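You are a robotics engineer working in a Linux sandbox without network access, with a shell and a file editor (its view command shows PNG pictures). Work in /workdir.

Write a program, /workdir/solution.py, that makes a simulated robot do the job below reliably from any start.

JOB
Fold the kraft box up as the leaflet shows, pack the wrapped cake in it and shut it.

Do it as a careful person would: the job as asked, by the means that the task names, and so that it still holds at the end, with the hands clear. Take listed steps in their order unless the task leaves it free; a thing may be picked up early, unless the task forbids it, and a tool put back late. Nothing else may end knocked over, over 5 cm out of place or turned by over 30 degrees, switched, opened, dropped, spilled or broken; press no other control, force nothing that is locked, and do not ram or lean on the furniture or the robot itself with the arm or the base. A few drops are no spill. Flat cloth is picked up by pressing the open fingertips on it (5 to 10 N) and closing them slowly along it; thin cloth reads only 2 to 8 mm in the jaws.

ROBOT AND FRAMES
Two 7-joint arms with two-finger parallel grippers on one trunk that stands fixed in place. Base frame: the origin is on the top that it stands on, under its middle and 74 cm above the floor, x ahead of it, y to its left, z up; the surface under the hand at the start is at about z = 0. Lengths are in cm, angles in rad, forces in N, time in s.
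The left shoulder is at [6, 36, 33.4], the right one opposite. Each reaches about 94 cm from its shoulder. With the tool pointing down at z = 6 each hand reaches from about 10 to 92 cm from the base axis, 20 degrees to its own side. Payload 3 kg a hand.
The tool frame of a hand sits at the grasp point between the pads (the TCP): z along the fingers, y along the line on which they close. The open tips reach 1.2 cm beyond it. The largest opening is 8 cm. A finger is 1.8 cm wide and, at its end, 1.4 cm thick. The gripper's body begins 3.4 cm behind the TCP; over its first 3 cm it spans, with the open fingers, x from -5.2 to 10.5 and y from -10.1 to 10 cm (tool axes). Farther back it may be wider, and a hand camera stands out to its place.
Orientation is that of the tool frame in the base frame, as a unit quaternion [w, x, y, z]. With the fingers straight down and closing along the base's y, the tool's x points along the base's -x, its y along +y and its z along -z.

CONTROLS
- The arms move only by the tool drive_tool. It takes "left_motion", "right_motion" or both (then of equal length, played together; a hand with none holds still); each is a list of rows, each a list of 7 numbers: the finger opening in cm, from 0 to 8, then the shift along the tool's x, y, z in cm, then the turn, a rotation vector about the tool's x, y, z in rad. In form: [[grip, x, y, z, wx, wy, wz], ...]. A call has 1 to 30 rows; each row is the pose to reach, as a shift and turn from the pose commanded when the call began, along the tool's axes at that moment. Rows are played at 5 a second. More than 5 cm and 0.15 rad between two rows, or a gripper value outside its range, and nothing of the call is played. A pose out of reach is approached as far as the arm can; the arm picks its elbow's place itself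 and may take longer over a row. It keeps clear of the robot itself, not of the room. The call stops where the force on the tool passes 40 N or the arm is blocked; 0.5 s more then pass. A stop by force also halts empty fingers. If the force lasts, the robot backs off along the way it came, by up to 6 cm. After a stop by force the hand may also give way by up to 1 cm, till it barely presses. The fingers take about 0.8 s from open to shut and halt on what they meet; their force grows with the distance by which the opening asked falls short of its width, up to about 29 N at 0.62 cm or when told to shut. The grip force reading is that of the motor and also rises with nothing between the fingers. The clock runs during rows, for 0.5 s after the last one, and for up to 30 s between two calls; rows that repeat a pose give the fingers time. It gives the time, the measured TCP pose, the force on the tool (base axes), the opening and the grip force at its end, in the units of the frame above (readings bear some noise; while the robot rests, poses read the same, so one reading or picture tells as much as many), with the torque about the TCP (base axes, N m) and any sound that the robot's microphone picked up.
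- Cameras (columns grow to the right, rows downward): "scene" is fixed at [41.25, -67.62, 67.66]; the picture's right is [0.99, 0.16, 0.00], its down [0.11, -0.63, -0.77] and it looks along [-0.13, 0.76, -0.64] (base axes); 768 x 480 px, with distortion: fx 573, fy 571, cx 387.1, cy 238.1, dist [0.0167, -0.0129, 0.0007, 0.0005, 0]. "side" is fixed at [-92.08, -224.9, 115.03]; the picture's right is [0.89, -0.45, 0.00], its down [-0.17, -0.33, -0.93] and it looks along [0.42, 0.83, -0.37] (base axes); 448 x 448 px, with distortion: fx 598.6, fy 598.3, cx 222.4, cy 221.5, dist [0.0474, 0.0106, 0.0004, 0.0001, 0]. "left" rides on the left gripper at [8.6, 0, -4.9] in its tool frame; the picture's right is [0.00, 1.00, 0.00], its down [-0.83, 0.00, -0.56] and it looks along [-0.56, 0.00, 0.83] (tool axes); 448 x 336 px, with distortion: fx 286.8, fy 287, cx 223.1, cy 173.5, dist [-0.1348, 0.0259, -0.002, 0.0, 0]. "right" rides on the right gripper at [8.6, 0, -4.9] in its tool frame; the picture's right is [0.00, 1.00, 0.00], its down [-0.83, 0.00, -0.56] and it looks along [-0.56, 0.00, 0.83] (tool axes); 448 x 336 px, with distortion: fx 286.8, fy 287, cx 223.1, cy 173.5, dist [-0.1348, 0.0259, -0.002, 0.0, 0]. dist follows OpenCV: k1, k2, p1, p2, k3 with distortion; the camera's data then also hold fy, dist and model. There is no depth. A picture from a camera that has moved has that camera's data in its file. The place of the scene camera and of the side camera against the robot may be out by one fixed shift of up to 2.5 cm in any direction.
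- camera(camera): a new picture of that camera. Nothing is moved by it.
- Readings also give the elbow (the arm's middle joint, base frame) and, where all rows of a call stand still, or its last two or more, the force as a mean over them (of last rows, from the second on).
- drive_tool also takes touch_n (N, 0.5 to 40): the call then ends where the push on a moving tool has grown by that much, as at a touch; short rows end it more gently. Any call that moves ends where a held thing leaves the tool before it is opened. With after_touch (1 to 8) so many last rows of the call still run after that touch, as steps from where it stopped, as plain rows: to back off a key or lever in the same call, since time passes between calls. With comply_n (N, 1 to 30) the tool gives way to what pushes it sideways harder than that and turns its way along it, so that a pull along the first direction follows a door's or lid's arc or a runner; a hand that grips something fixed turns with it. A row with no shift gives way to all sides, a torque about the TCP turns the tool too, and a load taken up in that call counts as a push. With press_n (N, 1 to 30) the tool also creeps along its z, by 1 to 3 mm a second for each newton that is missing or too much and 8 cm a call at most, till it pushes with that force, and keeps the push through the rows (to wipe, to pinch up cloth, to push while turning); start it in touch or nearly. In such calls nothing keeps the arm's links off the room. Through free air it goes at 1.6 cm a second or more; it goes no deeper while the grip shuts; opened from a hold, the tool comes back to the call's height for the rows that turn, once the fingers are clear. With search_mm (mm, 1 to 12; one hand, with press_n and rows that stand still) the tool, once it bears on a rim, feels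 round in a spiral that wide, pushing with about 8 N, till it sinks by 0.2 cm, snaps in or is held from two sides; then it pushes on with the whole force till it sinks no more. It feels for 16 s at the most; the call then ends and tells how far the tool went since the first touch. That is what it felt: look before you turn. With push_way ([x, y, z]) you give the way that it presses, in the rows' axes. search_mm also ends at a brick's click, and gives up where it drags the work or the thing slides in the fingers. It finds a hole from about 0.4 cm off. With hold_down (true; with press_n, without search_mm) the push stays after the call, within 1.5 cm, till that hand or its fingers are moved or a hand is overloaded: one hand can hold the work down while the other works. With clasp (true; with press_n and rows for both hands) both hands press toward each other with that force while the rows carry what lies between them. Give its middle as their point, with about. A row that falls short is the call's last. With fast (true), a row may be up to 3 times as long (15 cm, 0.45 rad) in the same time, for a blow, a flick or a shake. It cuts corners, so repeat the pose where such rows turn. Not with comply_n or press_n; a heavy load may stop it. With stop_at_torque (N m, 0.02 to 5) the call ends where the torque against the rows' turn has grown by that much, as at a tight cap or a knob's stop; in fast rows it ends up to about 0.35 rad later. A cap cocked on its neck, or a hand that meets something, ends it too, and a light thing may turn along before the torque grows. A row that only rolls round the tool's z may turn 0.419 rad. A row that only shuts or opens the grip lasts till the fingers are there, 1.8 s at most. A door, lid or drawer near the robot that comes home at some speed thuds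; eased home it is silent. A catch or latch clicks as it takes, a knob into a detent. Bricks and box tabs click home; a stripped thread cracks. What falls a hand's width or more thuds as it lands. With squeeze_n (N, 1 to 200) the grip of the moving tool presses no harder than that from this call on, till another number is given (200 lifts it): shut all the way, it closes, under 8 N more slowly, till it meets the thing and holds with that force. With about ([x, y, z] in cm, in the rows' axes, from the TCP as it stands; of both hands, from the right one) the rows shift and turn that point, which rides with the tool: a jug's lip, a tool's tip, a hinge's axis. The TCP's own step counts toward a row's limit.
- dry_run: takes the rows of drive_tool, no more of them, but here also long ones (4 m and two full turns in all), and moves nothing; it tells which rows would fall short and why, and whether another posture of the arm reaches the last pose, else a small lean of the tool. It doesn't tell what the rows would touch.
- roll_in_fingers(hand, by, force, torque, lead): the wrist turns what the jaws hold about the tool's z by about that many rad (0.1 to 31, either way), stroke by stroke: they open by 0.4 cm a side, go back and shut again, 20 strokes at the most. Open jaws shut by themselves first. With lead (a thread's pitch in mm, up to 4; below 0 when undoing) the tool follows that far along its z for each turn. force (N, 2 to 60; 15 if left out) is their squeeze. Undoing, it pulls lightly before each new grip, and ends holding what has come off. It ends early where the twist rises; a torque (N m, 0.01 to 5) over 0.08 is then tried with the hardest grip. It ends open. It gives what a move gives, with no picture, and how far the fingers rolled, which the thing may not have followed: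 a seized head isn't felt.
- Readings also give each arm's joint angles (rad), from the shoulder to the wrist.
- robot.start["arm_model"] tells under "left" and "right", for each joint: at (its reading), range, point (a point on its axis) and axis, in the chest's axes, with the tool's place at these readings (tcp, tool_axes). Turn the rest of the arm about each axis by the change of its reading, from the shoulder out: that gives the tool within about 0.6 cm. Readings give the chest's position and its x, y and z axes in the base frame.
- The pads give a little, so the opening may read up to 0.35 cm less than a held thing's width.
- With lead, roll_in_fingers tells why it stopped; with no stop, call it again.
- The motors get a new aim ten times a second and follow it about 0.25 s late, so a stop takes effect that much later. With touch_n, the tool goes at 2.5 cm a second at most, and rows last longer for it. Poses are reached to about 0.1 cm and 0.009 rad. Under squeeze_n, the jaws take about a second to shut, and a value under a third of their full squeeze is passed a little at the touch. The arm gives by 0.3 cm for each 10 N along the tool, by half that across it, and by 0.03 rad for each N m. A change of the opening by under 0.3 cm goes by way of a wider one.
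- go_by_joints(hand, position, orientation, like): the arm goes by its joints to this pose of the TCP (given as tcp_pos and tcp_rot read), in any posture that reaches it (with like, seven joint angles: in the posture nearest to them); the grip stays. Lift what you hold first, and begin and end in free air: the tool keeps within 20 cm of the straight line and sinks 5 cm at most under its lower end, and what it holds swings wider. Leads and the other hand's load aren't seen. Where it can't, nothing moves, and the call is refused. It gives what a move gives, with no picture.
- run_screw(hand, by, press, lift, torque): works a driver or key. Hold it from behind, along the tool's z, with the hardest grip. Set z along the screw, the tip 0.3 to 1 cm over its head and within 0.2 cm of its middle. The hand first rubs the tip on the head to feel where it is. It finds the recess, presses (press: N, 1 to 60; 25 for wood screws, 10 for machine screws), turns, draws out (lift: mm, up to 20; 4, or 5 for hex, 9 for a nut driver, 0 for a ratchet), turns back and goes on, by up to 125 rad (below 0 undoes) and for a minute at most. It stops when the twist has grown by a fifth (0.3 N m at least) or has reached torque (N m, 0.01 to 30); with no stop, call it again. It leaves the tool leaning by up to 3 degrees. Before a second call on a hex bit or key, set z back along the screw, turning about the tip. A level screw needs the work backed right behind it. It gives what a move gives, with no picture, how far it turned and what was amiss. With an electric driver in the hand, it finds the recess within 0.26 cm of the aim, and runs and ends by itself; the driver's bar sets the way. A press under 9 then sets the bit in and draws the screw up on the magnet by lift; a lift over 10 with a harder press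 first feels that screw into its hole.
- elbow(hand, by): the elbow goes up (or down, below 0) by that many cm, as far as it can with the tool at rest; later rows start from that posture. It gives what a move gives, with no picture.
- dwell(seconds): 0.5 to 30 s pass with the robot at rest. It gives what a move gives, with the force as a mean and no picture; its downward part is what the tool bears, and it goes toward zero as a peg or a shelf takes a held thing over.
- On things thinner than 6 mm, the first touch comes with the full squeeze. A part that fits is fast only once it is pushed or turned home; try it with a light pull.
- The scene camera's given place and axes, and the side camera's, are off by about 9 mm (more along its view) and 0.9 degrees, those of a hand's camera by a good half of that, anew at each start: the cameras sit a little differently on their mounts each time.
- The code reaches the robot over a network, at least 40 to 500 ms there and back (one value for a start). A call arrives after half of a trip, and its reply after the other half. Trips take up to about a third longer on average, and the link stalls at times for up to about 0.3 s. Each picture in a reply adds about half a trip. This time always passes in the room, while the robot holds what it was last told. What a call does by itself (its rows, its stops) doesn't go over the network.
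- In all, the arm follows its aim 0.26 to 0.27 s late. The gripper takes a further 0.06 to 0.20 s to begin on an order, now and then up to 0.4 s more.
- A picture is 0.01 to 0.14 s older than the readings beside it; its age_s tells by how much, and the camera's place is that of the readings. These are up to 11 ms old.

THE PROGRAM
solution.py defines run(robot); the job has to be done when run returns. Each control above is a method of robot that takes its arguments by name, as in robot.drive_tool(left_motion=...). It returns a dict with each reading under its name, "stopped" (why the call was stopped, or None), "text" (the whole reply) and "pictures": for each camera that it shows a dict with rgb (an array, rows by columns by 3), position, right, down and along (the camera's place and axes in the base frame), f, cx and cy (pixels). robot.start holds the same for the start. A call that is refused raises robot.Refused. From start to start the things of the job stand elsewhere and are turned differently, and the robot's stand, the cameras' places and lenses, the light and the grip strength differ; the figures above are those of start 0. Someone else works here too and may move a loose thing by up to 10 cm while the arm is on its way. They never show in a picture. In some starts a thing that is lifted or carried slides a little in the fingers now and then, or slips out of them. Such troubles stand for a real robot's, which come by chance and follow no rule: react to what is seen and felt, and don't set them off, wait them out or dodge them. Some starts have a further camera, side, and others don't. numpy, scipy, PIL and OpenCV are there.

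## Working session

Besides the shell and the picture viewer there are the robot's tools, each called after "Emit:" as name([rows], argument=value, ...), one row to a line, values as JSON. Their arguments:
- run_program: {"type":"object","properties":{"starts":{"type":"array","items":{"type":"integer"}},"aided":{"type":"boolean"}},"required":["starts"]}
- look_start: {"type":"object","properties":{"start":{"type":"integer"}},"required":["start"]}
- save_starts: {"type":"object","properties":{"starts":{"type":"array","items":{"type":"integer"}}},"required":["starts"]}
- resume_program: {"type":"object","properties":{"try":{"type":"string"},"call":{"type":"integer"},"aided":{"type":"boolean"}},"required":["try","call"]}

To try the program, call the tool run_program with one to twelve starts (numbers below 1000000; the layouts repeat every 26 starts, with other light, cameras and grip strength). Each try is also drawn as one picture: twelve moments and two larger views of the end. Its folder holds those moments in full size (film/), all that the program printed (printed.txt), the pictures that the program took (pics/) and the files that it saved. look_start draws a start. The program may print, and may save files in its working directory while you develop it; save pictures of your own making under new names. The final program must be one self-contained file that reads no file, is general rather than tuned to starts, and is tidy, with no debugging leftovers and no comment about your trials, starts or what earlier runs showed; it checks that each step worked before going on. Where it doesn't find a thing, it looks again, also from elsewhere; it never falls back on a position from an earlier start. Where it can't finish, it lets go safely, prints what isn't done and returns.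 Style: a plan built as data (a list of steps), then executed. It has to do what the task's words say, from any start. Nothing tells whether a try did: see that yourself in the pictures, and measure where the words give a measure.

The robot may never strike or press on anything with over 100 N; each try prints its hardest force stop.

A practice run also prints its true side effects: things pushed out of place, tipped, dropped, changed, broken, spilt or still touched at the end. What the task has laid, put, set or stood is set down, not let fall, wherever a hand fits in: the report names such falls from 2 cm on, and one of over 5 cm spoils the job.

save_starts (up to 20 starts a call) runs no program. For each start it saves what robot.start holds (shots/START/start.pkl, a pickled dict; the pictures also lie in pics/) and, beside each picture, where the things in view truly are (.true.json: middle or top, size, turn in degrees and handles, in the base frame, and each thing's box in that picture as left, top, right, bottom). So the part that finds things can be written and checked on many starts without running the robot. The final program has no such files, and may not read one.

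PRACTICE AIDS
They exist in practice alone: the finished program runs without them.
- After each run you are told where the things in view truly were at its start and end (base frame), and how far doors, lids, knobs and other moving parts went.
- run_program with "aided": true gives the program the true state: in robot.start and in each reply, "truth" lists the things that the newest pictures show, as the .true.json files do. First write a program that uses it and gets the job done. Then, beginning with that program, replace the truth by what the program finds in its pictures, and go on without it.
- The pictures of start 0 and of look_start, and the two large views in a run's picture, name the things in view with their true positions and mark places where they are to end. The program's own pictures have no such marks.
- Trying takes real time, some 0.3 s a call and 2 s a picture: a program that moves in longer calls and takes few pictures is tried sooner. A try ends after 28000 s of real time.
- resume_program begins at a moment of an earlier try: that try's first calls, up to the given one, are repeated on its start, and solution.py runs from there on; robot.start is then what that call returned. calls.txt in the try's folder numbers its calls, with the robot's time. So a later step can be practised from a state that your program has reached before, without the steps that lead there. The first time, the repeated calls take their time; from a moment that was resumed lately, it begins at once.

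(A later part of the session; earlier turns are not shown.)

```bash
cd /workdir; cat src/g_run.py
```

```text
# ---------------------------------------------------------------- doing the job

class Job:
    """The state of the work: the room, the box's place and creases, and what the hands hold."""

    def __init__(self, robot):
        self.rig, self.cameras = Rig(robot), {hand: Camera() for hand in SIDE}
        self.room, self.state = Room(), {}
        self.place = self.anchor = None  # where the box was seen, and where the hand that holds it takes it to be
        self.cake = None  # where the cake was seen
        self.held = self.carrying = None  # (hand, grasp) on the box, and (hand, grip) on the cake
        self.slip = 0  # how far the held flap has slid out of the fingers
        self.attempt, self.mishaps, self.shunned = None, (), []  # what is being tried, how it may end, what has failed
        self.random = np.random.default_rng(0)

    def world(self, way, place=None):
        return *posed(self.place if place is None else place, *way[:2]), way[2]

    def bound(self, state):
        """The creases that the hand on the box sets."""
        return while_held(state, self.held[1][0]) if self.held and self.held[1] not in PRESSES else {}

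    def angles(self, changes=()):
        state = {**self.state, **dict(changes)}
        return {**state, **self.bound(state)}

    def card(self, *changes):
        """Points on the card as it is, and as it may be."""
        points = card_points(self.state, *map(self.angles, [{}, *changes]))
        return NO_CARD if self.place is None else cKDTree(placed(self.place, points))

    def arms(self):
        return {hand: self.rig.spheres(hand) for hand in SIDE}

    def free_hands(self):
        return [hand for hand in SIDE if hand != (self.held or self.carrying or [None])[0]]

    def check_grip(self, hand, what, least=0.08):
        if self.rig.measured(hand)[2] < least:
            raise Failed(f'{what} is not between the fingers')

    # ---- free moves

    def gaps(self, hand, card, q):
        """For rows of joint angles: an arm's distance to the robot, the things, the card, the table and the other arm,
        and how far the cake is from being tipped."""
        (p, R, S), radii = forward(hand, q), RADII.copy()
        if loaded := bool(self.carrying) and self.carrying[0] == hand:
            ends, radii[:2] = [(4.5 * s, 0, CAKE_GRIP - 2.5) for s in BOTH], 3.2
        else:
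            ends, radii[:2] = [(0, s * (self.rig.aim[hand][2] / 2 + 0.7), -0.6) for s in BOTH], 1.9
        S[:, :2] = p[:, None] + np.array(ends) @ np.swapaxes(R, 1, 2)
        kinds = body_gap(S, SIDE[hand]), self.room.things_gap(S), card.query(S)[0] - 0.5, S[..., 2]
        other, level = arm_gap(S, self.rig.spheres(OTHER[hand])) - 1, 12 - 30 * loaded * (1 + R[:, 2, 2])
        return np.stack([*((d - radii)[:, :-2].min(-1) for d in kinds), other, level], -1)

    def travel(self, hand, way):
        """Bring a free hand to a waypoint in the base frame, clear of everything; into a tight place it goes in a straight line."""
        gaps, goal = partial(self.gaps, hand, self.card()), posture(hand, *way[:2])[0]
        for n in range(4):
            tight = n % 2 or gaps(goal[None])[0, 0] < 2
            ends = np.array([self.rig.reading(hand, 'joint angles'), doorstep(hand, goal, gaps) if tight else goal])
            stops = clear_way(hand, ends, gaps, self.random, direct=n < 2)
            DEBUG.log('   travel', hand, len(stops) - 2, gaps(ends).round(1).tolist(), 'tight' * bool(tight))
            with suppress(Refused):
                for q in [q for a, b in zip(stops, stops[1:]) for q in hops(hand, a, b)]:
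                    self.rig.jump(hand, q)
                if tight or abs(self.rig.aim[hand][2] - way[2]) > 0.01:
                    self.rig.go({hand: [way]}, step=2)
                return
        raise Blocked('the robot refuses the way for an arm')

    def is_out(self, hand):
        return norm(self.rig.measured(hand)[0] - park_way(hand)[0]) > 1

    def park(self, *hands):
        """Take hands out of the way; if the second hems the first in, it goes first."""
        if len(hands) > 1:
            with suppress(Blocked):
                self.park(hands[0])
        for hand in filter(self.is_out, hands[::-1]):
            self.travel(hand, (*park_way(hand)[:2], self.rig.aim[hand][2]))

    # ---- looking

    def snap(self, hand):
        picture = self.rig.call('camera', camera=hand)['pictures'][hand]
        DEBUG.view(self, hand, picture)
        fingers = [finger_spheres(*self.rig.measured(h)) for h in SIDE]
        return View(self.cameras[hand], picture, np.concatenate([blockers(self.arms(), hand), *fingers]), self.room.edges)

    def look(self, hands, points, distances=(28, 36), earlier=()):
        """Take a picture from where a hand sees most of the points, from a new side and without a long way."""
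        arms, card, options = self.room.parked if len(hands) > 1 else self.arms(), self.card(), []
        p, R = map(np.array, zip(*viewpoints(points.mean(0), distances)))
        for hand in hands:
            room, S, q = self.room.arm_room(hand, p, R)
            beside = arm_gap(S, arms[OTHER[hand]], RADII + SWAY) - 4 * bool(self.held)
            room = np.minimum.reduce([room, beside, (card.query(S)[0] - RADII).min(-1) - 1])
            way = norm(q - self.rig.reading(hand, 'joint angles'), axis=1) - 2 * self.is_out(hand)
            for i in np.flatnonzero(room > 2):
                seen = in_sight(p[i], R[i], points, blockers({**arms, hand: S[i]}, hand)).mean()
                novel = min([norm(rotvec(view.axes.T @ R[i] @ LENS)) for view in earlier], default=0)
                far = norm(p[i] - points.mean(0))
                options.append((seen - 0.03 * way[i] - 0.004 * far + 0.25 * min(novel, 1.6) - 0.5 * (p[i, 0] < 6), hand, i))
        for _, hand, i in sorted(options, reverse=True)[:12:4]:
            with suppress(Blocked):
                if OTHER[hand] in hands and self.is_out(OTHER[hand]):
                    self.park(OTHER[hand], hand)
                self.travel(hand, (p[i], R[i], 8))
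                return self.snap(hand)
        if max(distances) < 70:
            return self.look(hands, points, [distance + 14 for distance in distances], earlier)
        raise Blocked('there is no free place to look from')

    def leave_start(self):
        """Lift the hands over anything that may stand on the table, and draw them in."""
        S = np.concatenate(list(self.arms().values()))[:, :2]
        self.room = Room(np.minimum(self.room.low, S.min(0) - 6), np.maximum(self.room.high, S.max(0) + 6))
        self.rig.go({hand: [(vec(*p[:2], max(p[2], 32)), R, 8)] for hand, (p, R, _) in self.rig.aim.items()})
        self.park(*sorted(SIDE, key=lambda hand: norm(self.rig.aim[hand][0] - park_way(hand)[0])))
        self.room = Room()

    def survey(self):
        """Look over the whole table, and find the blank, the things and the walls."""
        self.leave_start()
        patch = np.array([(x, y, 0) for x in range(-20, 21, 8) for y in range(-20, 21, 8)])
        strip = np.array([(x, y, 0) for x in range(0, 25, 2) for y in range(-64, 65, 2)])
        seen = {}
        for _ in range(3):
            DEBUG.tag = 'survey'
            for hand, s in SIDE.items():
                for centre in ((50, 14 * s, 6), (14, 62 * s, 0), (18, 14 * s, 0), (-22, 14 * s, 6)):
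                    seen[centre] = self.look([hand], patch + centre, (34, 42, 52, 65), [seen[centre]] if centre in seen else [])
                self.park(hand)
                self.cameras[hand].learn_table([view for view in seen.values() if view.camera is self.cameras[hand]], strip)
            views = list(seen.values())
            place, sure = search(views, card_pattern({}), vec(12, 0, 0), (24, 36, np.pi), (3, 3, rad(12)))
            blank = placed(place, card_pattern({})[0])
            if sure > 0.45 and (room := map_room(views, blank)):
                self.room, self.place = room, place
                self.calibrate()
                self.room = map_room(views, blank) or room
                self.cake = self.room.things['cake'][0]
                DEBUG.room(self)
                return
        raise Failed('the blank, the tray and the leaflet were not all found')

    def calibrate(self):
        """Look at the blank from three sides with each hand, to learn how the cameras sit."""
        DEBUG.tag = 'calib'
        for _ in range(3):
            views = []
            for hand in SIDE:
                for n, distances in enumerate(((34, 42), (28, 36), (22, 28))):
                    views.append(self.look([hand], placed(self.place, card_points({})), distances, views[len(views) - n:]))
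                self.park(hand)
            place = search(views[3:], card_pattern({}), self.place, (14, 14, 0.7), (2, 2, rad(8)))[0]
            self.place, agreement = calibrate(views, list(self.cameras.values()), place)
            DEBUG.judge(self, 'calib', dict(agreement=agreement))
            if agreement > 0.8:
                return
        raise Failed('the blank was not seen clearly')

    def find_box(self, outcomes=({},), hands=None, trust=0.04):
        """Look at the box until its model fits, and give that of the outcomes which it shows; the first is expected."""
        def nearest(found):
            return np.argmin([sum(abs(a - angles.get(name, 0)) for name, a in found['angles'].items()) for angles in rivals])

        DEBUG.tag = 'find'
        rivals = [self.angles(outcome) for outcome in outcomes]
        points, views = placed(self.place, card_points(*rivals)), []
        for distances, lead in (((28, 36, 48), 0.1), ((28, 36, 48), 0.06), ((42, 52), 0), ((45, 55, 65), 0)):
            views = [*views[-1:], self.look(hands or self.free_hands(), points, distances, views)]
            fits = [fit_box(views, self.place, angles) for angles in rivals]
            if max(found['agreement'] for found in fits) < 0.8:
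                fits += [fit_box(views, search(views, card_pattern(angles), self.place, (14, 14, 0.7), (2, 2, rad(8)))[0], angles)
                         for angles in rivals]
            for found in fits[::len(rivals)]:
                found['score'] += trust
            best = max(fits, key=lambda found: found['score'])
            DEBUG.fits(self, fits, best)
            clear = all(found['score'] <= best['score'] - lead for found in fits if nearest(found) != nearest(best))
            if clear and best['agreement'] > 0.65 and best['spread'] < 0.6:
                self.state.update(outcome := outcomes[nearest(best)])
                self.adopt(views, best)
                return outcome
        raise Failed('the box was not seen clearly')

    def adopt(self, views, found):
        """Take over the place of a fit, and the angles of the free flaps that are yet to be grasped.

        An ear that is yet to be turned may have been bent far from where it was."""
        bends = [{ear: angle} for ear in EARS for angle in (-45, -5)
                 if self.state.get('back', 0) > 30 and 25 < abs(self.state.get(ear, 0) - angle) and self.state.get(ear, 0) < 65]
        if bends:
            same, *bent = [fit_box(views, found['place'], self.angles(bend)) for bend in [{}, *bends]]
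            other, bend = max(zip(bent, bends), key=lambda pair: pair[0]['agreement'])
            if min(other[key] - same[key] for key in ('agreement', 'score')) > 0.04:
                DEBUG.log('    BENT', bend, '%.2f %.2f' % (other['agreement'] - same['agreement'], other['score'] - same['score']))
                found = other
                self.state.update(bend)
        self.place = found['place']
        for name, angle in self.state.items():
            if name in ('front', 'back', 'lid', 'tuck') and name not in self.bound(self.state):
                self.state[name] = round(found['angles'][name])
            elif name[0] in ('front ear', 'back ear') and angle < 65:
                self.state[name] = min(round(found['angles'][name]), 64)
        DEBUG.judge(self, DEBUG.tag, found)

    def approach(self, hand, way):
        """Bring a hand to a waypoint in the box frame, and make sure that the box is still where it was seen."""
        self.travel(hand, self.world(way))
        DEBUG.tag = 'glance'
        before, state, views = self.place, dict(self.state), [self.snap(hand)]
        found = fit_box(views, self.place, self.angles(), (0.5, 0.5, 0.02))
        DEBUG.fits(self, [found], found)
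        if found['agreement'] > 0.7:
            self.adopt(views, found)
        else:
            self.find_box(hands=[hand])
        if apart(self.place, before) > 2 or any(abs(self.state.get(ear, 0) - state.get(ear, 0)) > 25 for ear in EARS):
            raise Failed('the box is not as it was seen')
        if found['agreement'] <= 0.7:
            self.travel(hand, self.world(way))

    def in_box(self, place):
        return block_gap(place * [1, 1, 0], self.place, 2 * vec(HALF_U, HALF_V, 1)) < 0

    def floor(self, place):
        """The height of what the cake would stand on at a place."""
        return CARD if self.in_box(place) else TRAY_FLOOR * (block_gap(place * [1, 1, 0], *self.room.things['tray']) < 0)

    def note_cake(self, place):
        self.cake, self.room = place, self.room.without_cake()
        if not self.in_box(place):
            self.room.things['cake'] = place, CAKE + self.floor(place) * UP

    def spot_cake(self, view, near):
        """Note where a picture shows the tray, and the cake near a place; tells whether it shows the cake."""
        tray = find_tray([view], self.room.things['tray'][0], (15, 15), 0.6)
        if tray is not None:
            self.room.things['tray'] = tray, TRAY
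        guesses = near, self.room.things['tray'][0], search([view], CAKE_PATTERN, near, (24, 24, np.pi / 2), (1.5, 1.5, rad(15)))[0]
        agreement, place = max((fit_cake([view], guess, self.floor(guess)) for guess in guesses), key=lambda found: found[0])
        DEBUG.cake(place, agreement)
        if agreement > 0.55 and 'cake' not in self.state:
            self.note_cake(place)
        return agreement > 0.55

    def find_cake(self):
        """Look for the cake where it was last, in the box, on the way between and on its tray."""
        DEBUG.tag = 'cake'
        places = self.cake, self.place + np.pi / 2 * UP, (self.cake + self.place) / 2, self.room.things['tray'][0]
        for distances, place in product(((26, 34, 45), (36, 45), (55, 65)), places):
            with suppress(Blocked):
                if self.spot_cake(self.look(self.free_hands(), placed(place, ring(8, 11, 3)), distances), place):
                    return
        raise Failed('the cake was not found')

    def tray_moved(self, places):
        """Look at the tray if a shift of it could get in the way of work at the places."""
        DEBUG.tag = 'tray'
        before = self.room.things['tray'][0]
        if block_gap(placed(places, card_points(self.state)), before, TRAY).min() < 18:
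            with suppress(Blocked):
< truncated lines 269-364 >
...elf.room.rehearse(here, job, worker, self.state))
                DEBUG.log('   room here %.1f' % room[0])
                if room[0] > max(SCANT, min(spare, 1.6) - 0.6 - 0.2 * n):
                    if hold:
                        self.rig.mend_posture(hold[0])
                    else:
                        self.park(*SIDE)
                    return job, worker
        raise Failed('the box could not be brought to a place with room')

    # ---- the cake

    def cake_way(self, grip, place, opening):
        return shifted(self.world(cake_grip(*grip), place), self.floor(place) * UP, opening)

    def pick_cake(self, spare, hand, grip):
        DEBUG.log('pick %.1f' % spare, hand, grip, headroom(self.card(), self.cake[None]))
        if spare < SCANT or not self.in_box(self.cake) and headroom(self.card(), self.cake[None]) < 0:
            raise Failed('there is no room to pick the cake up')
        wide, lift = (6.8, 9) if self.in_box(self.cake) else (8, 4)
        self.park(OTHER[hand])
        self.travel(hand, backed(self.cake_way(grip, self.cake, wide), 7))
        DEBUG.tag = 'cake glance'
        agreement, place = fit_cake([self.snap(hand)], self.cake, self.floor(self.cake))
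        DEBUG.cake(place, agreement)
        if agreement < 0.4 or apart(place, self.cake) > 2:
            raise Failed('the cake is not where it was seen')
        way = self.cake_way(grip, place, 0)
        self.rig.go({hand: [shifted(backed(way, 4), 0, wide), shifted(way, 0, wide)]}, step=2, touch_n=12)
        self.rig.go({hand: [way]}, squeeze_n=14)
        DEBUG.state(self, 'cake', hand)
        self.check_grip(hand, 'the cake', 4)
        if grip[3]:
            place = place + rad(grip[3]) * UP
            turned, grip = self.cake_way(grip, place, 0), (*grip[:3], 0)
            way = self.cake_way(grip, place, 0)
            self.rig.go({hand: [turned]}, step=1)
            self.rig.go({hand: [shifted(turned, 0, wide)] * 4 + [shifted(way, 0, wide)]}, step=1)
            self.rig.go({hand: [way]})
            DEBUG.state(self, 'square', hand)
            self.check_grip(hand, 'the cake', 4)
        self.cake, self.carrying, self.room = place, (hand, grip), self.room.without_cake()
        self.rig.go({hand: [backed(way, lift)]}, step=1)
        self.check_grip(hand, 'the cake', 4)

    def set_down(self, hand, way):
        """Lower the cake till it stands, at about the height of a waypoint, and open the fingers."""
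        self.check_grip(hand, 'the cake', 4)
        above = self.rig.aim[hand]
        self.rig.play({hand: [backed(way, 2, 0)]}, step=0.5, touch_n=5)
        if self.rig.measured(hand)[0][2] > way[0][2] + 2.5:
            self.rig.go({hand: [above]})
            raise Failed('something is in the way of the cake')
        self.rig.play({hand: [backed(way, -0.9, 0)]}, step=0.25, touch_n=4)
        self.rig.resync(hand)
        self.rig.go({hand: [shifted(self.rig.aim[hand], 0.05 * UP, way[2])]}, squeeze_n=200)
        self.carrying = None

    def put_cake(self, place):
        hand, grip = self.carrying
        wide, lift = (6.8, 9.5) if self.in_box(place) else (8, 4)
        self.travel(hand, backed(self.cake_way(grip, place, 0), lift))
        self.set_down(hand, self.cake_way(grip, place, wide))
        self.note_cake(place)
        self.rig.go({hand: [backed(self.rig.aim[hand], 7)]})

    def shift_cake(self, taker):
        """Move the cake, by a slanted grip, to where the hand that is to pack it can take it upright."""
        room, card = self.room.without_cake(), self.card()
        grips = [best_grip(room, card, self.cake, [hand], True) for hand in (taker, OTHER[taker])]
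        for spare, hand, grip in sorted(grips, key=lambda found: -min(found[0], 1)):
            if spare > SCANT and (place := resting_place(room, card, self.cake, hand, grip, taker)) is not None:
                DEBUG.log('shift cake', hand, grip, place * [1, 1, 57.3])
                self.pick_cake(spare, hand, grip)
                self.put_cake(place)
                return self.find_cake()
        raise Failed('there is no free place to take a new grip on the cake')

    def pack(self, build, choices):
        """Bring the box and the cake into the reach of one hand, put the cake in, and see that it leaves room for the flaps."""
        def best(hands, card, slanted=False):
            return best_grip(self.room.without_cake(), card, self.cake, hands, slanted)

        def lies_well():
            u, v, _ = ((placed(self.cake, ring(*CAKE[:2] / 2, 0)) - self.place * [1, 1, 0]) @ yawed(self.place[2])).T
            return abs(u).max() < 7.2 and abs(v).max() < 5

        if not self.held:
            self.find_cake()
        if not lies_well():
            takers = [hand for hand in SIDE if best([hand], NO_CARD)[0] > 1] or [best(SIDE, NO_CARD, True)[1]]
            job, hand = self.arrange(build, choices, takers)
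            self.find_cake()
            if best([hand], self.card())[0] < 1 and not self.in_box(self.cake):
                self.shift_cake(hand)
            self.pick_cake(*best([hand], self.card()))
            self.execute(job, hand)
            self.find_box()
            self.note_cake(self.place + np.pi / 2 * UP)
            self.find_cake()
        if lies_well():
            self.state['cake'] = 1

    # ---- folds

    def crease(self, build, choices):
        """Make one fold, and see that it has taken."""
        job, worker = self.arrange(build, choices)
        if self.held and self.state.get('back', 0) > 30 and all(self.state.get(('outer', s), 0) < 80 for s in BOTH):
            along = yawed(self.anchor[2]) @ EV
            self.anchor = self.anchor + along * ((self.place - self.anchor) @ along)
        self.execute(job, worker)
        self.confirm(job)

    def confirm(self, job):
        if self.held:
            self.check_grip(self.held[0], 'the flap')
        outcomes = [job['after'], {}, *(mishap for mishap in job['mishaps'] if mishap != job['after'])]
        if self.find_box(outcomes, trust=job['trust']) != job['after']:
            raise Failed('the fold has not taken')
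        self.mishaps = ()

    def execute(self, job, worker, first=0):
        self.attempt, self.slip = (worker, job['choice']), 0
        hands = {'work': worker, 'hold': OTHER[worker]}
        for k, (kind, paths, options) in list(enumerate(job['moves']))[first:]:
            DEBUG.mark(self, (job['choice'], worker, k))
            if kind == 'enter':
                (role, (way,)), = paths.items()
                self.approach(hands[role], way)
            else:
                if 'work' in paths:
                    self.mishaps = job['mishaps']
                places = {'work': self.place, 'hold': self.anchor if self.held else self.place}
                self.act(kind, {hands[role]: [backed(self.world(way, places[role]), self.slip * (role == 'hold')) for way in path]
                                for role, path in paths.items()}, **options)
            DEBUG.state(self, kind, hands[next(iter(paths), 'work')])

    def act(self, kind, paths, seconds=0, force=0, step=4.0):
        hand, path = next(iter(paths.items()), (None, None))
        if kind == 'travel':
            self.travel(hand, path[0])
        elif kind == 'go':
            self.rig.go(paths, step=step)
        elif kind == 'feel':
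            self.rig.go(paths, touch_n=force)
        elif kind == 'check':
            self.check_grip(hand, 'the ear')
        elif kind == 'settle':
            for way in path:
                self.rig.settle(hand, way)
        elif kind == 'catch':
            self.catch(hand, path[0], force)
        elif kind == 'draw':
            self.draw(hand, path)
        elif kind == 'press':
            self.press(hand, path[0], force)
        elif kind == 'bear':
            self.bear(hand, force, False)
        elif kind == 'lift':
            self.rig.go({hand: [shifted(self.rig.aim[hand], 2.5 * UP)] * 2})
            self.rig.resync(hand)
        elif kind == 'pinch':
            self.rig.go({hand: [shifted(path[0], 0, self.rig.aim[hand][2])]}, step=1)
            self.rig.go(paths, squeeze_n=force)
            self.check_grip(hand, 'the ear')
        elif kind == 'touch':
            self.rig.play(paths, step=0.25, touch_n=force)
        elif kind == 'set down':
            self.set_down(hand, path[0])
        elif kind == 'click':
            self.click(hand, path[0])
        elif kind == 'wait':
            self.rig.call('dwell', seconds=seconds)

    def catch(self, hand, way, force):
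        """Feel along the table for the card's edge and push on it; the waypoint is where that should end."""
        ahead, push = unit((way[0] - self.rig.aim[hand][0]) * [1, 1, 0]), 0
        while push < force - 1.5:
            if push < 2.5:
                self.rig.resync(hand)
                goal = shifted(way, ((self.rig.aim[hand][0] - way[0]) @ ahead + 0.3) * ahead)
            else:
                goal = shifted(goal, (force - push) / 20 * ahead)
            if (goal[0] - way[0]) @ ahead > 0.8 or self.rig.reading(hand, 'contact_force')[2] > 6:
                raise Failed("the card's edge was not felt")
            self.rig.go({hand: [goal] * 4})
            push = -self.rig.reading(hand, 'contact_force') @ ahead
            DEBUG.log('     catch %.2f z %.2f push %.1f fz %.1f' % ((self.rig.measured(hand)[0] - way[0]) @ ahead, self.rig.measured(hand)[0][2], push, self.rig.reading(hand, 'contact_force')[2]))
        self.place = self.place + goal[0] - way[0]

    def draw(self, hand, path):
        """Lift the lid by its flap; if the card goes slack, the flap has slid in the fingers, so draw them further back."""
        self.rig.go({hand: path + path[-1:] * 3}, step=2.5)
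        out = unit(path[-1][0] - placed(self.place, HALF_V * EV[None])[0])
        DEBUG.log('     tension %.1f' % -(self.rig.reading(hand, 'contact_force') @ out))
        while self.rig.reading(hand, 'contact_force') @ out > 0.2 and self.slip < 2:
            self.check_grip(hand, 'the flap')
            self.rig.go({hand: [backed(self.rig.aim[hand], 0.5)] * 3})
            self.slip += 0.5
            DEBUG.log('     slack, now %.1f' % -(self.rig.reading(hand, 'contact_force') @ out))

    def click(self, hand, way):
        """Squeeze a side wall together, ease the grip, and push the wall down with the palm till both tabs click.

        The ears under the wall give way only if the back wall can right itself, so the other hand yields to the lid."""
        other = OTHER[hand]
        for opening in (0.7, 0.66, 0.74, 0.68):
            self.rig.go({hand: [way] * 4}, squeeze_n=200)
            DEBUG.state(self, 'squeezed', hand)
            self.check_grip(hand, 'the side wall', 0.4)
            self.rig.go({hand: [shifted(way, 0, opening)] * 7})
            self.rig.play({hand: [shifted(way, -1.5 * UP, opening)]}, step=0.15, touch_n=14)
            DEBUG.state(self, 'pushed', hand)
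            if self.rig.clicks < 2:
                self.bear(hand, 22, False)
                DEBUG.state(self, 'borne', hand)
            for _ in range(3):
                pull = self.rig.reading(other, 'contact_force') * [1, 1, 0]
                DEBUG.log('     pull', (yawed(self.place[2]).T @ pull).round(1), 'grip', self.rig.reading(hand, 'grip_force'))
                if self.rig.clicks < 2 and norm(pull) > 1.5:
                    self.rig.go({other: [shifted(self.rig.aim[other], 0.25 * unit(pull))] * 4})
                    DEBUG.state(self, 'yielded', hand)
            self.rig.go({hand: [shifted(self.rig.aim[hand], 1.0 * UP)] * 2})
            self.rig.resync(hand)
            if self.rig.clicks >= 2:
                self.rig.clicks = 0
                return
        raise Failed('the tabs did not click')

    def withdraw(self, hand):
        """Loosen the fingers and draw a hand off the card: backward, and upward where that is not enough."""
        card = self.card(*self.mishaps)
        for lift in (0, 6, 0, 6):
            self.rig.resync(hand)
            way = shifted(self.rig.measured(hand), 0.5 * UP)
            if way[0][2] > 7.5 and card.query(way[0])[0] > 4.5:
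                return
            loose = shifted(way, 0, np.clip(way[2] + 1.2, 2.5, 8))
            self.rig.play({hand: [way, loose, loose, loose, backed(shifted(loose, lift * UP), 6 - lift)]}, squeeze_n=200)

    def let_go(self):
        """Put down or let go of whatever is held, and draw the hands back."""
        if self.carrying:
            self.rig.call('dwell', seconds=1)
            p, _, opening = self.rig.measured(self.carrying[0])
            if opening > 4:
                self.put_cake(self.cake)
            else:
                self.note_cake(vec(*p[:2], 0))
            self.carrying = None
        for hand in self.free_hands():
            self.withdraw(hand)
        self.release()

    def undone(self, plan):
        """The plan from its first step that is still to be done."""
        return list(dropwhile(lambda step: not variants(step[1], self.state, *step[2:]), plan))

    def perform(self, plan):
        """Do the first step that is due, till none is; where one fails, let go, look, and try it another way."""
        trouble = None
        for _ in range(ROUNDS):
            try:
                if trouble:
                    self.let_go()
                    self.find_box([{}, *self.mishaps])
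                trouble, self.attempt, self.mishaps = None, None, ()
                if not (steps := self.undone(plan)):
                    return
                _, build, *choices = steps[0]
                DEBUG.mark(self)
                DEBUG.log('CK', DEBUG.n, build.__name__, self.state)
                DEBUG.check(build)
                (self.pack if build is lower_cake else self.crease)(build, choices)
            except Failed as failure:
                DEBUG.failed(self, failure)
                trouble = failure
                self.shunned.append(self.attempt)
        raise trouble or Failed('the folds do not stay')


ROUNDS = 34
TUCK_HOLDS = PINCHES['tuck']
PLAN = [
    ('lift the tuck flap and the front wall', lift_flap, ('tuck', 'front'), (0, 0.5, -0.5, 1, -1), BOTH, STAYS, (True, False)),
    ('raise the front and back walls', raise_walls, TUCK_HOLDS, (-3.5, 3.5), BOTH),
    ('turn the four ears in', turn_ear, TUCK_HOLDS, ('front', 'back'), BOTH, BOTH),
    ('roll the side walls over the ears', roll_side, TUCK_HOLDS, BOTH, BOTH),
    ('pack the cake', lower_cake, BOTH),
    ("fold the lid's wings", fold_wing, TUCK_HOLDS, BOTH, BOTH),
    ('shut the lid', shut_lid, BOTH)]


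def run(robot):
    job = Job(robot)
    try:
        job.survey()
        job.perform(PLAN)
    except Failed as trouble:
        print(f'Stopped, as {trouble}. Not done: {"; ".join(step[0] for step in job.undone(PLAN))}.')
    for last in (job.let_go, partial(job.park, *SIDE)):
        try:
            last()
        except Failed as trouble:
            print(f'A hand is not drawn back, as {trouble}.')
```

```bash
cd /workdir; sed -n 262,368p src/g_run.py
```

```text
    def tray_moved(self, places):
        """Look at the tray if a shift of it could get in the way of work at the places."""
        DEBUG.tag = 'tray'
        before = self.room.things['tray'][0]
        if block_gap(placed(places, card_points(self.state)), before, TRAY).min() < 18:
            with suppress(Blocked):
                self.spot_cake(self.look(self.free_hands(), placed(before, ring(12, 15, 0)), (36, 50, 65)), before)
        return norm((self.room.things['tray'][0] - before)[:2]) > 2

    # ---- holding and sliding the box

    def press(self, hand, way, force, stay=True):
        self.rig.go({hand: [shifted(way, 0.7 * UP)]})
        self.rig.resync(hand)
        self.rig.play({hand: [shifted(way, -0.4 * UP)]}, step=0.2, touch_n=4)
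        self.bear(hand, force, stay, 1)

    def bear(self, hand, force, stay=True, rows=8):
        down = (self.rig.aim[hand][1].T @ -UP).tolist()
        self.rig.play({hand: [self.rig.aim[hand]] * rows}, press_n=force, push_way=down, hold_down=stay)
        self.rig.resync(hand)

    def take(self, hand, grasp):
        """Press on the flat blank, or pinch a flap: softly at first, then set it upright and squeeze."""
        self.attempt = hand, grasp
        wide = 0 if grasp in PRESSES else 3 if grasp[0] == 'front' and 'cake' in self.state else 5
        first = press_way(*grasp) if grasp in PRESSES else pinch_path(self.state, grasp)[0]
        self.approach(hand, backed(first, 7, wide))
        if grasp in PRESSES:
            self.held, self.anchor = (hand, grasp), self.place
            return self.press(hand, self.world(first), 7, stay=False)
        first, *path = map(self.world, pinch_path(self.state, grasp))
        self.rig.go({hand: [shifted(first, 0, wide)]}, touch_n=12)
        self.rig.go({hand: [first]}, squeeze_n=4)
        DEBUG.state(self, 'take1', hand)
        self.check_grip(hand, 'the flap')
        self.held, self.anchor = (hand, grasp), self.place
        self.rig.go({hand: path}, step=1)
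        self.rig.settle(hand, path[-1])
        self.rig.go({hand: path[-1:]}, squeeze_n=200)
        DEBUG.state(self, 'take3', hand)
        self.check_grip(hand, 'the flap')

    def release(self):
        """Lean a pinched flap back to where it rests, and draw the hand off."""
        if self.held:
            (hand, grasp), self.held = self.held, None
            if grasp not in PRESSES:
                path = [self.world(way, self.anchor) for way in pinch_path(self.state, grasp)[:0:-1]]
                self.rig.go({hand: path + [shifted(path[-1], 0, 2 if 'cake' in self.state else 4)] * 3}, squeeze_n=200)
            self.rig.go({hand: [backed(self.rig.aim[hand], 7)]})

    def slide(self, hand, grasp, places):
        """Take the box if it is not held like that yet, and lead it through the places."""
        if self.held and self.held != (hand, grasp):
            self.release()
            self.find_box()
            if apart(self.place, places[0]) > 4:
                return False
        if not self.held or len(places) > 1:
            self.park(OTHER[hand])
        if not self.held:
            self.take(hand, grasp)
        way = grasp_way(self.state, grasp)
        if grasp in PRESSES and len(places) > 1:
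            way = shifted(way, (self.rig.aim[hand][0][2] - way[0][2]) * UP)
            path = [self.world(way, self.anchor + 1.15 * (place - places[0])) for place in places[1:]]
            self.place = places[-1]
            self.rig.go({hand: path}, step=0.8, press_n=7, push_way=(path[0][1].T @ -UP).tolist())
            self.rig.resync(hand)
            self.release()
            return False
        for k in range(1, len(places), 8):
            self.rig.go({hand: [self.world(way, place) for place in places[k:k + 8]]})
            self.check_grip(hand, 'the flap')
            self.place = self.anchor = places[k:k + 8][-1]
            self.rig.mend_posture(hand)
        DEBUG.state(self, 'slid')
        return True

    def arrange(self, build, choices, favoured=SIDE):
        """Slide the box to where a variant of a fold can be done, and take the hold that it needs."""
        for n in range(9):
            routes = Routes(self.room, self.place, self.state, self.held, self.shunned)
            job, worker, legs, spare = choose(routes, variants(build, self.state, *choices), 1 + n * n / 2, favoured)
            DEBUG.log('==', worker, job['choice'], 'spare %.1f' % spare, [(g, (p[-1] * [1, 1, 57.3]).round()) for g, p in legs])
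            if n == 0 and self.tray_moved(np.concatenate([self.place[None], *(places for _, places in legs)])):
                continue
            hold = (OTHER[worker], job['grasp']) if job['grasp'] else None
            legs = [(grasp, places) for grasp, places in legs if len(places) > 1]
            if legs or self.held != hold:
                arrived = all(self.slide(*grasp, places) for grasp, places in legs)
                if arrived and hold:
                    self.slide(*hold, self.place[None])
                else:
                    self.release()
                self.find_box()
            job = next(iter(variants(build, self.state, *zip(job['choice']))), None)
            here = self.place[None]
            if job and self.held == hold:
                room = self.room.fold_room(here, self.room.card_room(here, card_points(*job['states'])), job, worker, self.state)
                room = np.minimum(room, self.room.rehearse(here, job, worker, self.state))
                DEBUG.log('   room here %.1f' % room[0])
                if room[0] > max(SCANT, min(spare, 1.6) - 0.6 - 0.2 * n):
                    if hold:
                        self.rig.mend_posture(hold[0])
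```

```bash
cd /workdir; cat src/c_ops.py
```

```text
# ---------------------------------------------------------------- the folds, as data
# A fold is a list of moves in the box frame. A move is (kind, paths, options); paths gives each of the
# roles 'work' and 'hold' its waypoints (position, axes, opening).

TIP, FINGER_X, FINGER_Y = 1.23, 0.9, 1.45
BOTH = 1, -1
EARS = list(product(('front ear', 'back ear'), BOTH))
FOOTING = rect(-6, 6, -4, 4)
PINCHES = {'front': [(0, 0, 1), (0, 0, -1), (1, 30, 1), (-1, 30, 1)],
           'tuck': [(0, 0, 1), (0, 0, -1), (1, 25, 1), (-1, 25, 1), (1, 25, -1), (-1, 25, -1)]}
PRESSES = [(u, v, yaw) for u, v in ((0, 0), (0, 19), (0, -9.5), (12, 0), (-12, 0), (19.5, 0), (-19.5, 0))
           for yaw in (0, 90, 180, 270)]
# Ways to hold the blank down beside the working hand: turn, lean, side of the camera, sideways shift.
STAYS = sorted({(s * yaw, lean, flip, s * off) for s in BOTH for yaw, lean, flips, off in (
    (0, 10, BOTH, 0), (0, 25, BOTH, 0), (0, 40, [-1], 0), (30, 10, BOTH, 0), (30, 40, [-1], 0),
    (30, 40, [-1], -3.5), (55, 25, BOTH, 0), (55, 25, [1], -3.5)) for flip in flips})


def move(kind, options=None, **paths):
    return kind, {role: p if isinstance(p, list) else [p] for role, p in paths.items()}, options or {}


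def pause(seconds):
    return move('wait', dict(seconds=seconds))


def fold(moves, states, after, grasp=None, ground=FOOTING, void=(), mishaps=(), trust=0.04):
    """states: the crease angles that the card passes through; after: those it ends with, or else mishaps;
    grasp: how the other hand holds the box meanwhile; ground, void: points that must and must not be over the table;
    trust: how much it counts for the outcome that the moves went through."""
    ground, void = (np.array([(*point[:2], 0) for point in points], float) for points in (ground, void))
    return dict(moves=moves, states=states, after=after, grasp=grasp, ground=ground, void=void, mishaps=mishaps, trust=trust)


def rest(angle):
    """The angle that a crease springs back to."""
    return round(0.62 * (angle - 10))


def shifted(way, by, opening=None):
    return way[0] + by, way[1], way[2] if opening is None else opening


def backed(way, by, opening=None):
    return shifted(way, -by * way[1][:, 2], opening)


def on_panel(angles, name, point, z, x, opening=0):
    """A waypoint that is fixed to a panel; point, z and x are given as the blank lies flat."""
    R, t = hinged(angles)[name]
    return R @ point + t, R @ tool(z, x), opening


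def chain(back, pitch, heading):
    """Crease angles from the slopes of the back wall, the lid and the tuck flap."""
    return {'back': back, 'lid': pitch - back, 'tuck': heading - pitch}


def while_held(state, flap):
    if flap == 'front':
        return {'front': 90}
    if state.get('back', 0) < 30:
        return chain(0, 0, 68)
    return chain(84, 3, 68)


def pinch_way(angles, flap, end, lean, flip):
    """The jaws on a raised flap: at its middle, or toward one end and leaning away over it."""
    _, crease, way, _ = PANELS[flap]
    depth, off = (6.6 if end else 6.3, 5.5) if flap == 'front' else (5.1 if end else 4.7, 4.3)
    along = (end or 1) * EU
    return on_panel(angles, flap, crease + depth * way + end * off * EU, -sin(lean) * along - cos(lean) * way, flip * along)


def press_way(u, v, yaw):
    """An edge of the shut fingers on the flat card."""
    R = tool(-UP, vec(cos(yaw), sin(yaw), 0)) @ turn(rad(15) * EU)
    return vec(u, v, CARD) - R @ vec(0, FINGER_Y, TIP), R, 0


def grasp_way(state, grasp):
    return press_way(*grasp) if grasp in PRESSES else pinch_way(while_held(state, grasp[0]), *grasp)


def pinch_path(state, grasp):
    """The waypoints from a free flap to the flap as it is held; the first has the jaws at a slant that they can take."""
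    flap, held = grasp[0], while_held(state, grasp[0])
    free = {name: state.get(name, 0) for name in held}
    slope = sum(free.values())
    near = {**free, flap: free[flap] + np.clip(slope, 62, 105) - slope}
    path = [pinch_way({n: near[n] + k * (held[n] - near[n]) for n in held}, *grasp) for k in np.linspace(0, 1, 5)]
    return [(pinch_way(free, *grasp)[0], *path[0][1:]), *path]


def hand_gap(way, points):
    """Gap between the body of a hand and raised points of the card."""
    centres, points = way[0] + HAND[2:, :3] @ way[1].T, points[points[:, 2] > 1]
    return (cKDTree(points).query(centres)[0] - HAND[2:, 3]).min()


def rolled(way, side, angle, pivot):
    """A waypoint that rides on the box as its one side is lifted about a line pivot cm toward the other."""
    R, at = turn(-side * rad(angle) * EV), -side * pivot * EU
    return at + R @ (way[0] - at), R @ way[1], way[2]


def nose_on(angles, name, along, flip):
    """Gives the waypoints that put the side of the shut fingers behind a flap, r cm from its crease."""
    parent, crease, way, _ = PANELS[name]
    Rp, tp = hinged(angles)[parent]

    def nose(angle, r, lean=22, lift=0.0):
        R = tool(-sin(lean) * way - cos(lean) * UP, flip * way)
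        corner = (r * cos(angle) + 0.1 * sin(angle)) * way + (r * sin(angle) - 0.1 * cos(angle) + lift) * UP
        return Rp @ (crease + along + corner - R @ vec(-flip * FINGER_X, 0, TIP)) + tp, Rp @ R, 0

    return nose


def jaws_at(way, flip, point, across, lean, opening):
    """Jaws that close along way and lean out along it; point lies on the line of their tips, across cm beyond its middle."""
    z, y = -sin(lean) * way - cos(lean) * UP, cos(lean) * way - sin(lean) * UP
    return point - TIP * z - across * y, tool(z, flip * np.cross(way, UP)), opening


def astride(way, flip, near, far):
    """Jaws that have one fingertip on each of two points."""
    lean = np.degrees(np.arctan2(near[2] - far[2], (far - near) @ way))
    return jaws_at(way, flip, (near + far) / 2, 0, lean, norm(far - near))


def leave(nose, angle):
    return move('go', work=[nose(a, 4.5) for a in np.linspace(angle - 20, angle / 2 - 15, 4)] + [nose(angle / 2 - 5, 11, 10)])


def lift_flap(state, name, share, flip, how, overhang):
    """Hold the blank down and push a flap upright with the side of the fingers. They get under its edge
    where it juts out over the table or is raised already; else they first draw it up by pushing on it."""
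    _, crease, way, _ = PANELS[name]
    edge, goal, along = (WALL, 105, 6 * share) if name == 'front' else (TUCK, 112, 4.4 * share)
    hold_turn, hold_lean, hold_flip, off = how
    off *= -way[1]
    if 'back' in state or state.get(name, 0) > 35 or abs(along + off) > 6.1:
        return None
    nose, away = nose_on({}, name, along * EU, flip), yawed(rad(hold_turn)) @ -way
    R = tool(-sin(hold_lean) * away - cos(hold_lean) * UP, hold_flip * away)
    stay = crease + (along + off) * EU - 11.2 * way + CARD * UP - R @ vec(hold_flip * FINGER_X, 0, TIP), R, 4
    ground, void = [*FOOTING, crease + 3 * way, crease - 12 * way], []
    stroke = [(9, edge - 0.6, 22), (40, edge - 1.66, 22), (50, edge - 2, 22), (100, 3.8, 22)]
    if overhang:
        ground = [*rect(-6, 6, 2, 6), stay[0] + 3 * way]
        void = [crease + (edge - 2.7) * way + (along + 1.5 * s) * EU for s in BOTH]
        stroke = [(9, edge - 0.6, 36), (40, edge - 0.95, 32), (60, edge - 1.9, 25), (100, 3.8, 22)]
        under = [nose(-15, edge + 2, 40), nose(-13, edge - 0.4, 40), nose(-6, edge - 0.6, 38), nose(2, edge - 0.6, 34)]
        start = [move('enter', work=nose(0, edge + 2.5, 40, 6)), move('feel', dict(force=10), work=under)]
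    elif state.get(name, 0) > 10:
        start = [move('enter', work=nose(0, edge + 1.5, lift=10)), move('go', work=nose(9, edge + 1.2))]
    else:
        start = [
            move('enter', work=nose(0, edge + 0.9, 0, 7)),
            move('settle', work=[nose(0, edge + 0.8, 0, lift) for lift in (0.7, 0.25, 0.05)]),
            move('catch', dict(force=12.5), work=nose(0, edge - 0.65, 0, 0.05)),
            move('go', work=[nose(a, edge - 0.65, 0, 0.05) for a in np.linspace(7, 42, 6)]),
            move('go', work=[nose(0, edge + 1.5, 10, 5), nose(9, edge + 1.2)])]
    angles, *shape = zip(*stroke)
    over = [nose(a, *(np.interp(a, angles, values) for values in shape)) for a in np.linspace(9, goal, goal // 7)]
    moves = [move('enter', hold=shifted(stay, 7 * UP)), move('press', dict(force=27), hold=stay), *start,
             move('go', work=over), pause(4), leave(nose, goal), move('go', hold=shifted(stay, 8 * UP))]
    states = [{**state, name: a} for a in (0, 45, 90, goal)]
    if hand_gap(stay, card_points(*states[1:])) > 0.8:
        return fold(moves, states[:3], {name: rest(goal)}, None, ground, void, [{name: 22}])


def raise_walls(state, pinch, along, flip):
    """Fold the front wall flat and hold the base by it; push the lid up to it by the tuck flap, so the back wall folds."""
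    grasp, nose = ('tuck', *pinch), nose_on({}, 'front', along * EU, flip)

    def tuck(back, pitch, heading):
        return pinch_way(chain(back, pitch, heading), *grasp)

    def taut(angle):
        return shifted(tuck(angle, angle, 56 + 0.6 * angle), vec(0, 0.7, 0.5 * sin(angle)))

    top = 84 if state.get('front', 0) > 68 else 70  # a lid that has been bent the wrong way needs a sharper crease beside it
    over = [(b, max(b - 136, -12), 62) for b in (60, 75, 90, 105, 120, 130, 138)]
    moves = [
        move('enter', work=nose(30, WALL + 0.8, 3, 7)),
        move('go', work=[nose(30, WALL + 0.8, 3, -0.8), *(nose(a, WALL, 3, -1.2) for a in (45, 60, 75, 90))]
             + [nose(a, 5, (a - 84) / 3) for a in range(100, 151, 10)]),
        move('bear', dict(force=13), work=[]),
        move('draw', hold=[taut(a) for a in (3, 3, 3, 10, 20, 30, 40)]),
        move('draw', hold=[taut(a) for a in np.linspace(50, top, 4)]),
        pause(3.5),
        move('go', dict(step=4.9), hold=[*map(taut, range(top - 10, 19, -10)), taut(12), tuck(27, 1, 58)]),
        move('go', dict(step=1), hold=tuck(45, -12, 60)),
        move('go', dict(step=1.5), hold=[tuck(*k) for k in over]),
        pause(5),
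        move('go', hold=[tuck(b, 3, 68) for b in (120, 105, 84)]),
        move('lift', work=[]),
        move('go', work=[nose(a, 4.5, (a - 80) / 3) for a in (145, 120, 95, 80)] + [nose(85, 11, 0)])]
    front = {'front': 95, **{('front ear', s): -12 for s in BOTH}}
    after = {**front, **chain(66, -11, 49)}
    states = [state, {**state, 'front': 90, **chain(top, top, 98)}, {**state, **after}]
    if state.get('back', 0) < 50 and all(state.get(ear, 0) < 65 for ear in EARS):
        return fold(moves, states, after, grasp, [*FOOTING, (0, 6)], mishaps=[front, {**front, **chain(25, -15, 48)}, after])


def turn_ear(state, pinch, wall, s, flip):
    """Take an ear between the fingers from above and turn it well past square."""
    name, w = (wall + ' ear', s), 1 if wall == 'back' else -1
    now = state.get(name, 0)

    def fork(angle, opening=0, lift=0):
        point = vec(s * (EAR_U + 4.2), w * (HALF_V + 5.4 + lift), 0)
        return on_panel({wall: 88, name: angle}, name, point, -w * EV, flip * s * EU, opening)

    moves = [
        move('go', hold=pinch_way(chain(87, 3, 68), 'tuck', *pinch)),
        move('enter', work=fork(now, 5, 8)),
        move('feel', dict(force=10), work=fork(now, 5)),
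        move('pinch', dict(force=10), work=fork(now)),
        move('feel', dict(force=18), work=[fork(a) for a in np.linspace(now, 140, 10)[1:]]),
        move('check', work=[]),
        pause(5),
        move('go', work=[fork(a) for a in (125, 110, 95, 82)] + [fork(82, 2.5)] * 3 + [fork(82, 2.5, 6)])]
    if now < 65 and state.get(('outer', s), 0) < 80:
        states = [{**state, **while_held(state, 'tuck')}]
        return fold(moves, states, {name: 81}, ('tuck', *pinch), mishaps=[{name: 50}], trust=0.4)


def roll_side(state, pinch, s, flip):
    """Tip the box to get under a side's three panels, curl them over the ears and squeeze the inner wall home."""
    def at(u, z):
        return vec(s * u, 0, z)

    def inner(outer, heading, r):
        mid = (outer + heading) / 2
        return at(HALF_U + WALL * cos(outer) + TOP * cos(mid) + r * cos(heading) + 0.1 * sin(heading),
                  0.1 + WALL * sin(outer) + TOP * sin(mid) + r * sin(heading) - 0.1 * cos(heading))

    def vee(outer, heading, r, height):
        return astride(s * EU, flip, inner(outer, heading, r), at(HALF_U + height * cos(outer) + 0.1, 0.1 + height * sin(outer)))

    jaws = partial(jaws_at, s * EU, flip)
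    grasp = ('tuck', *pinch)
    stay = pinch_way(chain(83, 22, 75), *grasp)
    lifts = [(8, jaws(at(21, 3.5), 4, 30, 8)), (4, jaws(at(20.6, 5), 4, 30, 8)), (0, jaws(inner(24, 42, 5.2), 4, 28, 8))]
    curl = [jaws(inner(o, h, 5), g / 2, 25, g) for o, h, g in ((36, 62, 8), (48, 84, 7), (60, 108, 6), (72, 132, 5), (82, 155, 4))]
    again = [jaws(inner(o, h, 5), -3.5 - FINGER_Y, 40, 7) for o, h in ((45, 85), (58, 110), (68, 132))]
    squeeze = [vee(*k) for k in ((76, 152, 4.5, 5.7), (85, 180, 4.3, 5), (89, 210, 4.3, 4), (90, 240, 4.3, 3.3), (90, 258, 4.3, 3.1))]
    home = jaws(at(HALF_U - TOP / 2, 3.4), 0, 0, 0.1)
    behind = [jaws(at(20, 15), -5, 35, 7), jaws(at(19, 10), -5, 40, 7)]
    scoop = [
        move('go', hold=stay),
        move('travel', work=jaws(at(26.5, 9), 4, 30, 8)),
        move('go', hold=rolled(stay, s, 10, 11)),
        move('settle', work=jaws(at(24.5, 4.5), 4, 30, 8)),
        move('go', dict(step=1.5), work=[jaws(at(23, 1.6), 4, 30, 8), jaws(at(21.1, 1.6), 4, 30, 8)]),
        move('go', dict(step=1.5), work=[w for _, w in lifts], hold=[rolled(stay, s, a, 11) for a, _ in lifts]),
        *[move('go', dict(step=1.5), work=w) for w in curl],
        pause(2),
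        move('go', work=[curl[-2], curl[-3], jaws(at(17, 11), 3.5, 25, 7), jaws(at(19, 16), 3.5, 30, 7), *behind])]
    moves = [
        *(scoop if state.get(('outer', s), 0) < 35 else [move('go', hold=stay), move('travel', work=behind[1])]),
        *[move('go', dict(step=1.5), work=w) for w in again],
        *[move('go', dict(step=1), work=w) for w in squeeze],
        move('click', work=home),
        move('go', work=[shifted(home, 0, 3), shifted(home, 0, 3), shifted(home, 9 * UP, 3)]),
        move('go', hold=grasp_way(state, grasp))]
    held = {**state, **while_held(state, 'tuck')}
    shut = {'back': 85, 'lid': -85, 'front': 85, **{(name, s): 90 for name in ('outer', 'top', 'inner', 'front ear', 'back ear')}}
    mishaps = [dict(zip([('outer', s), ('top', s), ('inner', s)], angles))
               for angles in ((2, 30, 0), (20, 8, 3), (48, 22, 5), (50, 30, 60), (79, 65, 110))]
    mishaps[0].update({(ear, s): 64 for ear in ('front ear', 'back ear')})  # an ear that has sprung out keeps the wall down
    if state.get(('outer', s), 0) < 80:
        states = [held, {**held, ('outer', s): 10}, {**held, ('outer', s): 40, ('top', s): 15}]
        return fold(moves, states, shut, grasp, mishaps=mishaps, trust=0.6)


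def fold_wing(state, pinch, s, flip):
    """Hold the lid out level by the tuck flap, and push a wing so far over that it springs back to square."""
    held, name = {**state, **while_held(state, 'tuck')}, ('wing', s)
    nose = nose_on(held, name, 17.3 * EV, flip)
    over = [nose(a, 4.2, np.interp(a, [30, 90, 160], [45, 25, 19])) for a in np.linspace(-20, 160, 16)]
    under = [nose(a, r, 45) for a, r in ((-25, WING + 2.5), (-35, WING + 0.7), (-38, 5.3))]
    moves = [move('enter', work=nose(0, WING + 2.5, 45, 4)), move('go', dict(step=2), work=under + over),
             pause(4), leave(nose, 160)]
    if state.get(name, 0) < 85:
        return fold(moves, [held, {**held, name: 90}], {name: 93}, ('tuck', *pinch), mishaps=[{name: 45}, {name: 93}])


def cake_grip(along, flip, lean=0, askew=0):
    """The jaws across the cake, in the cake's frame."""
    return vec(0, along, CAKE_GRIP), yawed(rad(askew)) @ tool(-UP, flip * EV) @ turn(rad(lean) * EV), 8


def lower_cake(state, flip):
    """Set the cake down in the middle of the box."""
    grip = vec(0, 0.1, CARD + CAKE_GRIP), tool(-UP, flip * EU), 0
    moves = [move('travel', work=shifted(grip, 9.5 * UP)), move('set down', work=shifted(grip, 0, 6.6)),
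             move('go', work=shifted(grip, 11 * UP, 6.6))]
    if 'cake' not in state:
        return fold(moves, [state], {'cake': 1})


def shut_lid(state, flip):
    """Swing the lid up by its tuck flap; then ride it down between the jaws, which bend the flap in behind the front wall."""
    def out(angle):
        return vec(0, cos(angle), sin(angle))

    def on_lid(pitch, from_end):
        return vec(0, HALF_V, 0.1) + WALL * out(85) + (LID - from_end) * out(pitch) + 0.1 * out(pitch - 90)

    def on_tuck(pitch, bend, r, off=0.0):
        return on_lid(pitch, 0) - 0.1 * out(pitch - 90) + r * out(pitch + bend) + (0.1 + off) * out(pitch + bend - 90)

    def shove(pitch, bend, r, lean):
        off = FINGER_Y / 2 * abs(sin(pitch + bend + lean))
        return jaws_at(EV, flip, on_tuck(pitch, bend, r, off), -4 - FINGER_Y / 2, lean, 8)

    def ride(pitch, bend, from_end, r):
        return astride(EV, flip, on_tuck(pitch, bend, r), on_lid(pitch, from_end))

    def push(pitch, from_end, lean):
        return jaws_at(EV, flip, on_lid(pitch, from_end), 4, lean, 8)

    def slowly(*ways):
        return [move('go', dict(step=0.7), work=list(ways))]

    swing = [shove(p, 57 + p / 10, np.interp(p, [0, 70, 106], [3.8, 4.3, 5.6]), max(25, 40 - p / 3)) for p in range(2, 107, 13)]
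    behind = shifted(swing[0], 2.5 * EV)
    moves = [
        move('enter', work=backed(behind, 7)),
        move('go', work=behind),
        *slowly(*swing),
        *slowly(*(ride(*k) for k in ((114, 70, 3.4, 5.2), (120, 82, 4.2, 5.3), (125, 96, 4.6, 5.3), (129, 109, 4.8, 5.3)))),
        pause(3),
        *slowly(*(ride(pitch, 109, 4.8, 5.3) for pitch in (135, 141, 146))),
        *slowly(ride(153, 107, 5.5, 4.1)),
        *slowly(*(push(*k) for k in ((158, 6, -6), (165, 5.5, 0), (172, 4, 0)))),
        move('touch', dict(force=6), work=push(184, 3, 0)),
        pause(8),
        move('go', work=shifted(push(180, 3, 0), 9 * UP))]
    after = {'lid': 95, 'tuck': 85}
    if state['back'] + state['lid'] < 170:
        states = [state, {**state, 'lid': 5}, {**state, **after}]
        return fold(moves, states, after, mishaps=[*({'lid': angle} for angle in (-40, 0, 35, 65)), after])


def above_table(job):
    ways = [way for _, paths, _ in job['moves'] for path in paths.values() for way in path]
    return len(job['void']) or min((p[2] + HAND[2:, :3] @ R[2] - HAND[2:, 3]).min() for p, R, _ in ways) > 0


def variants(build, state, *choices):
    return [dict(job, choice=c) for c in product(*choices) if (job := build(state, *c)) and above_table(job)]
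```

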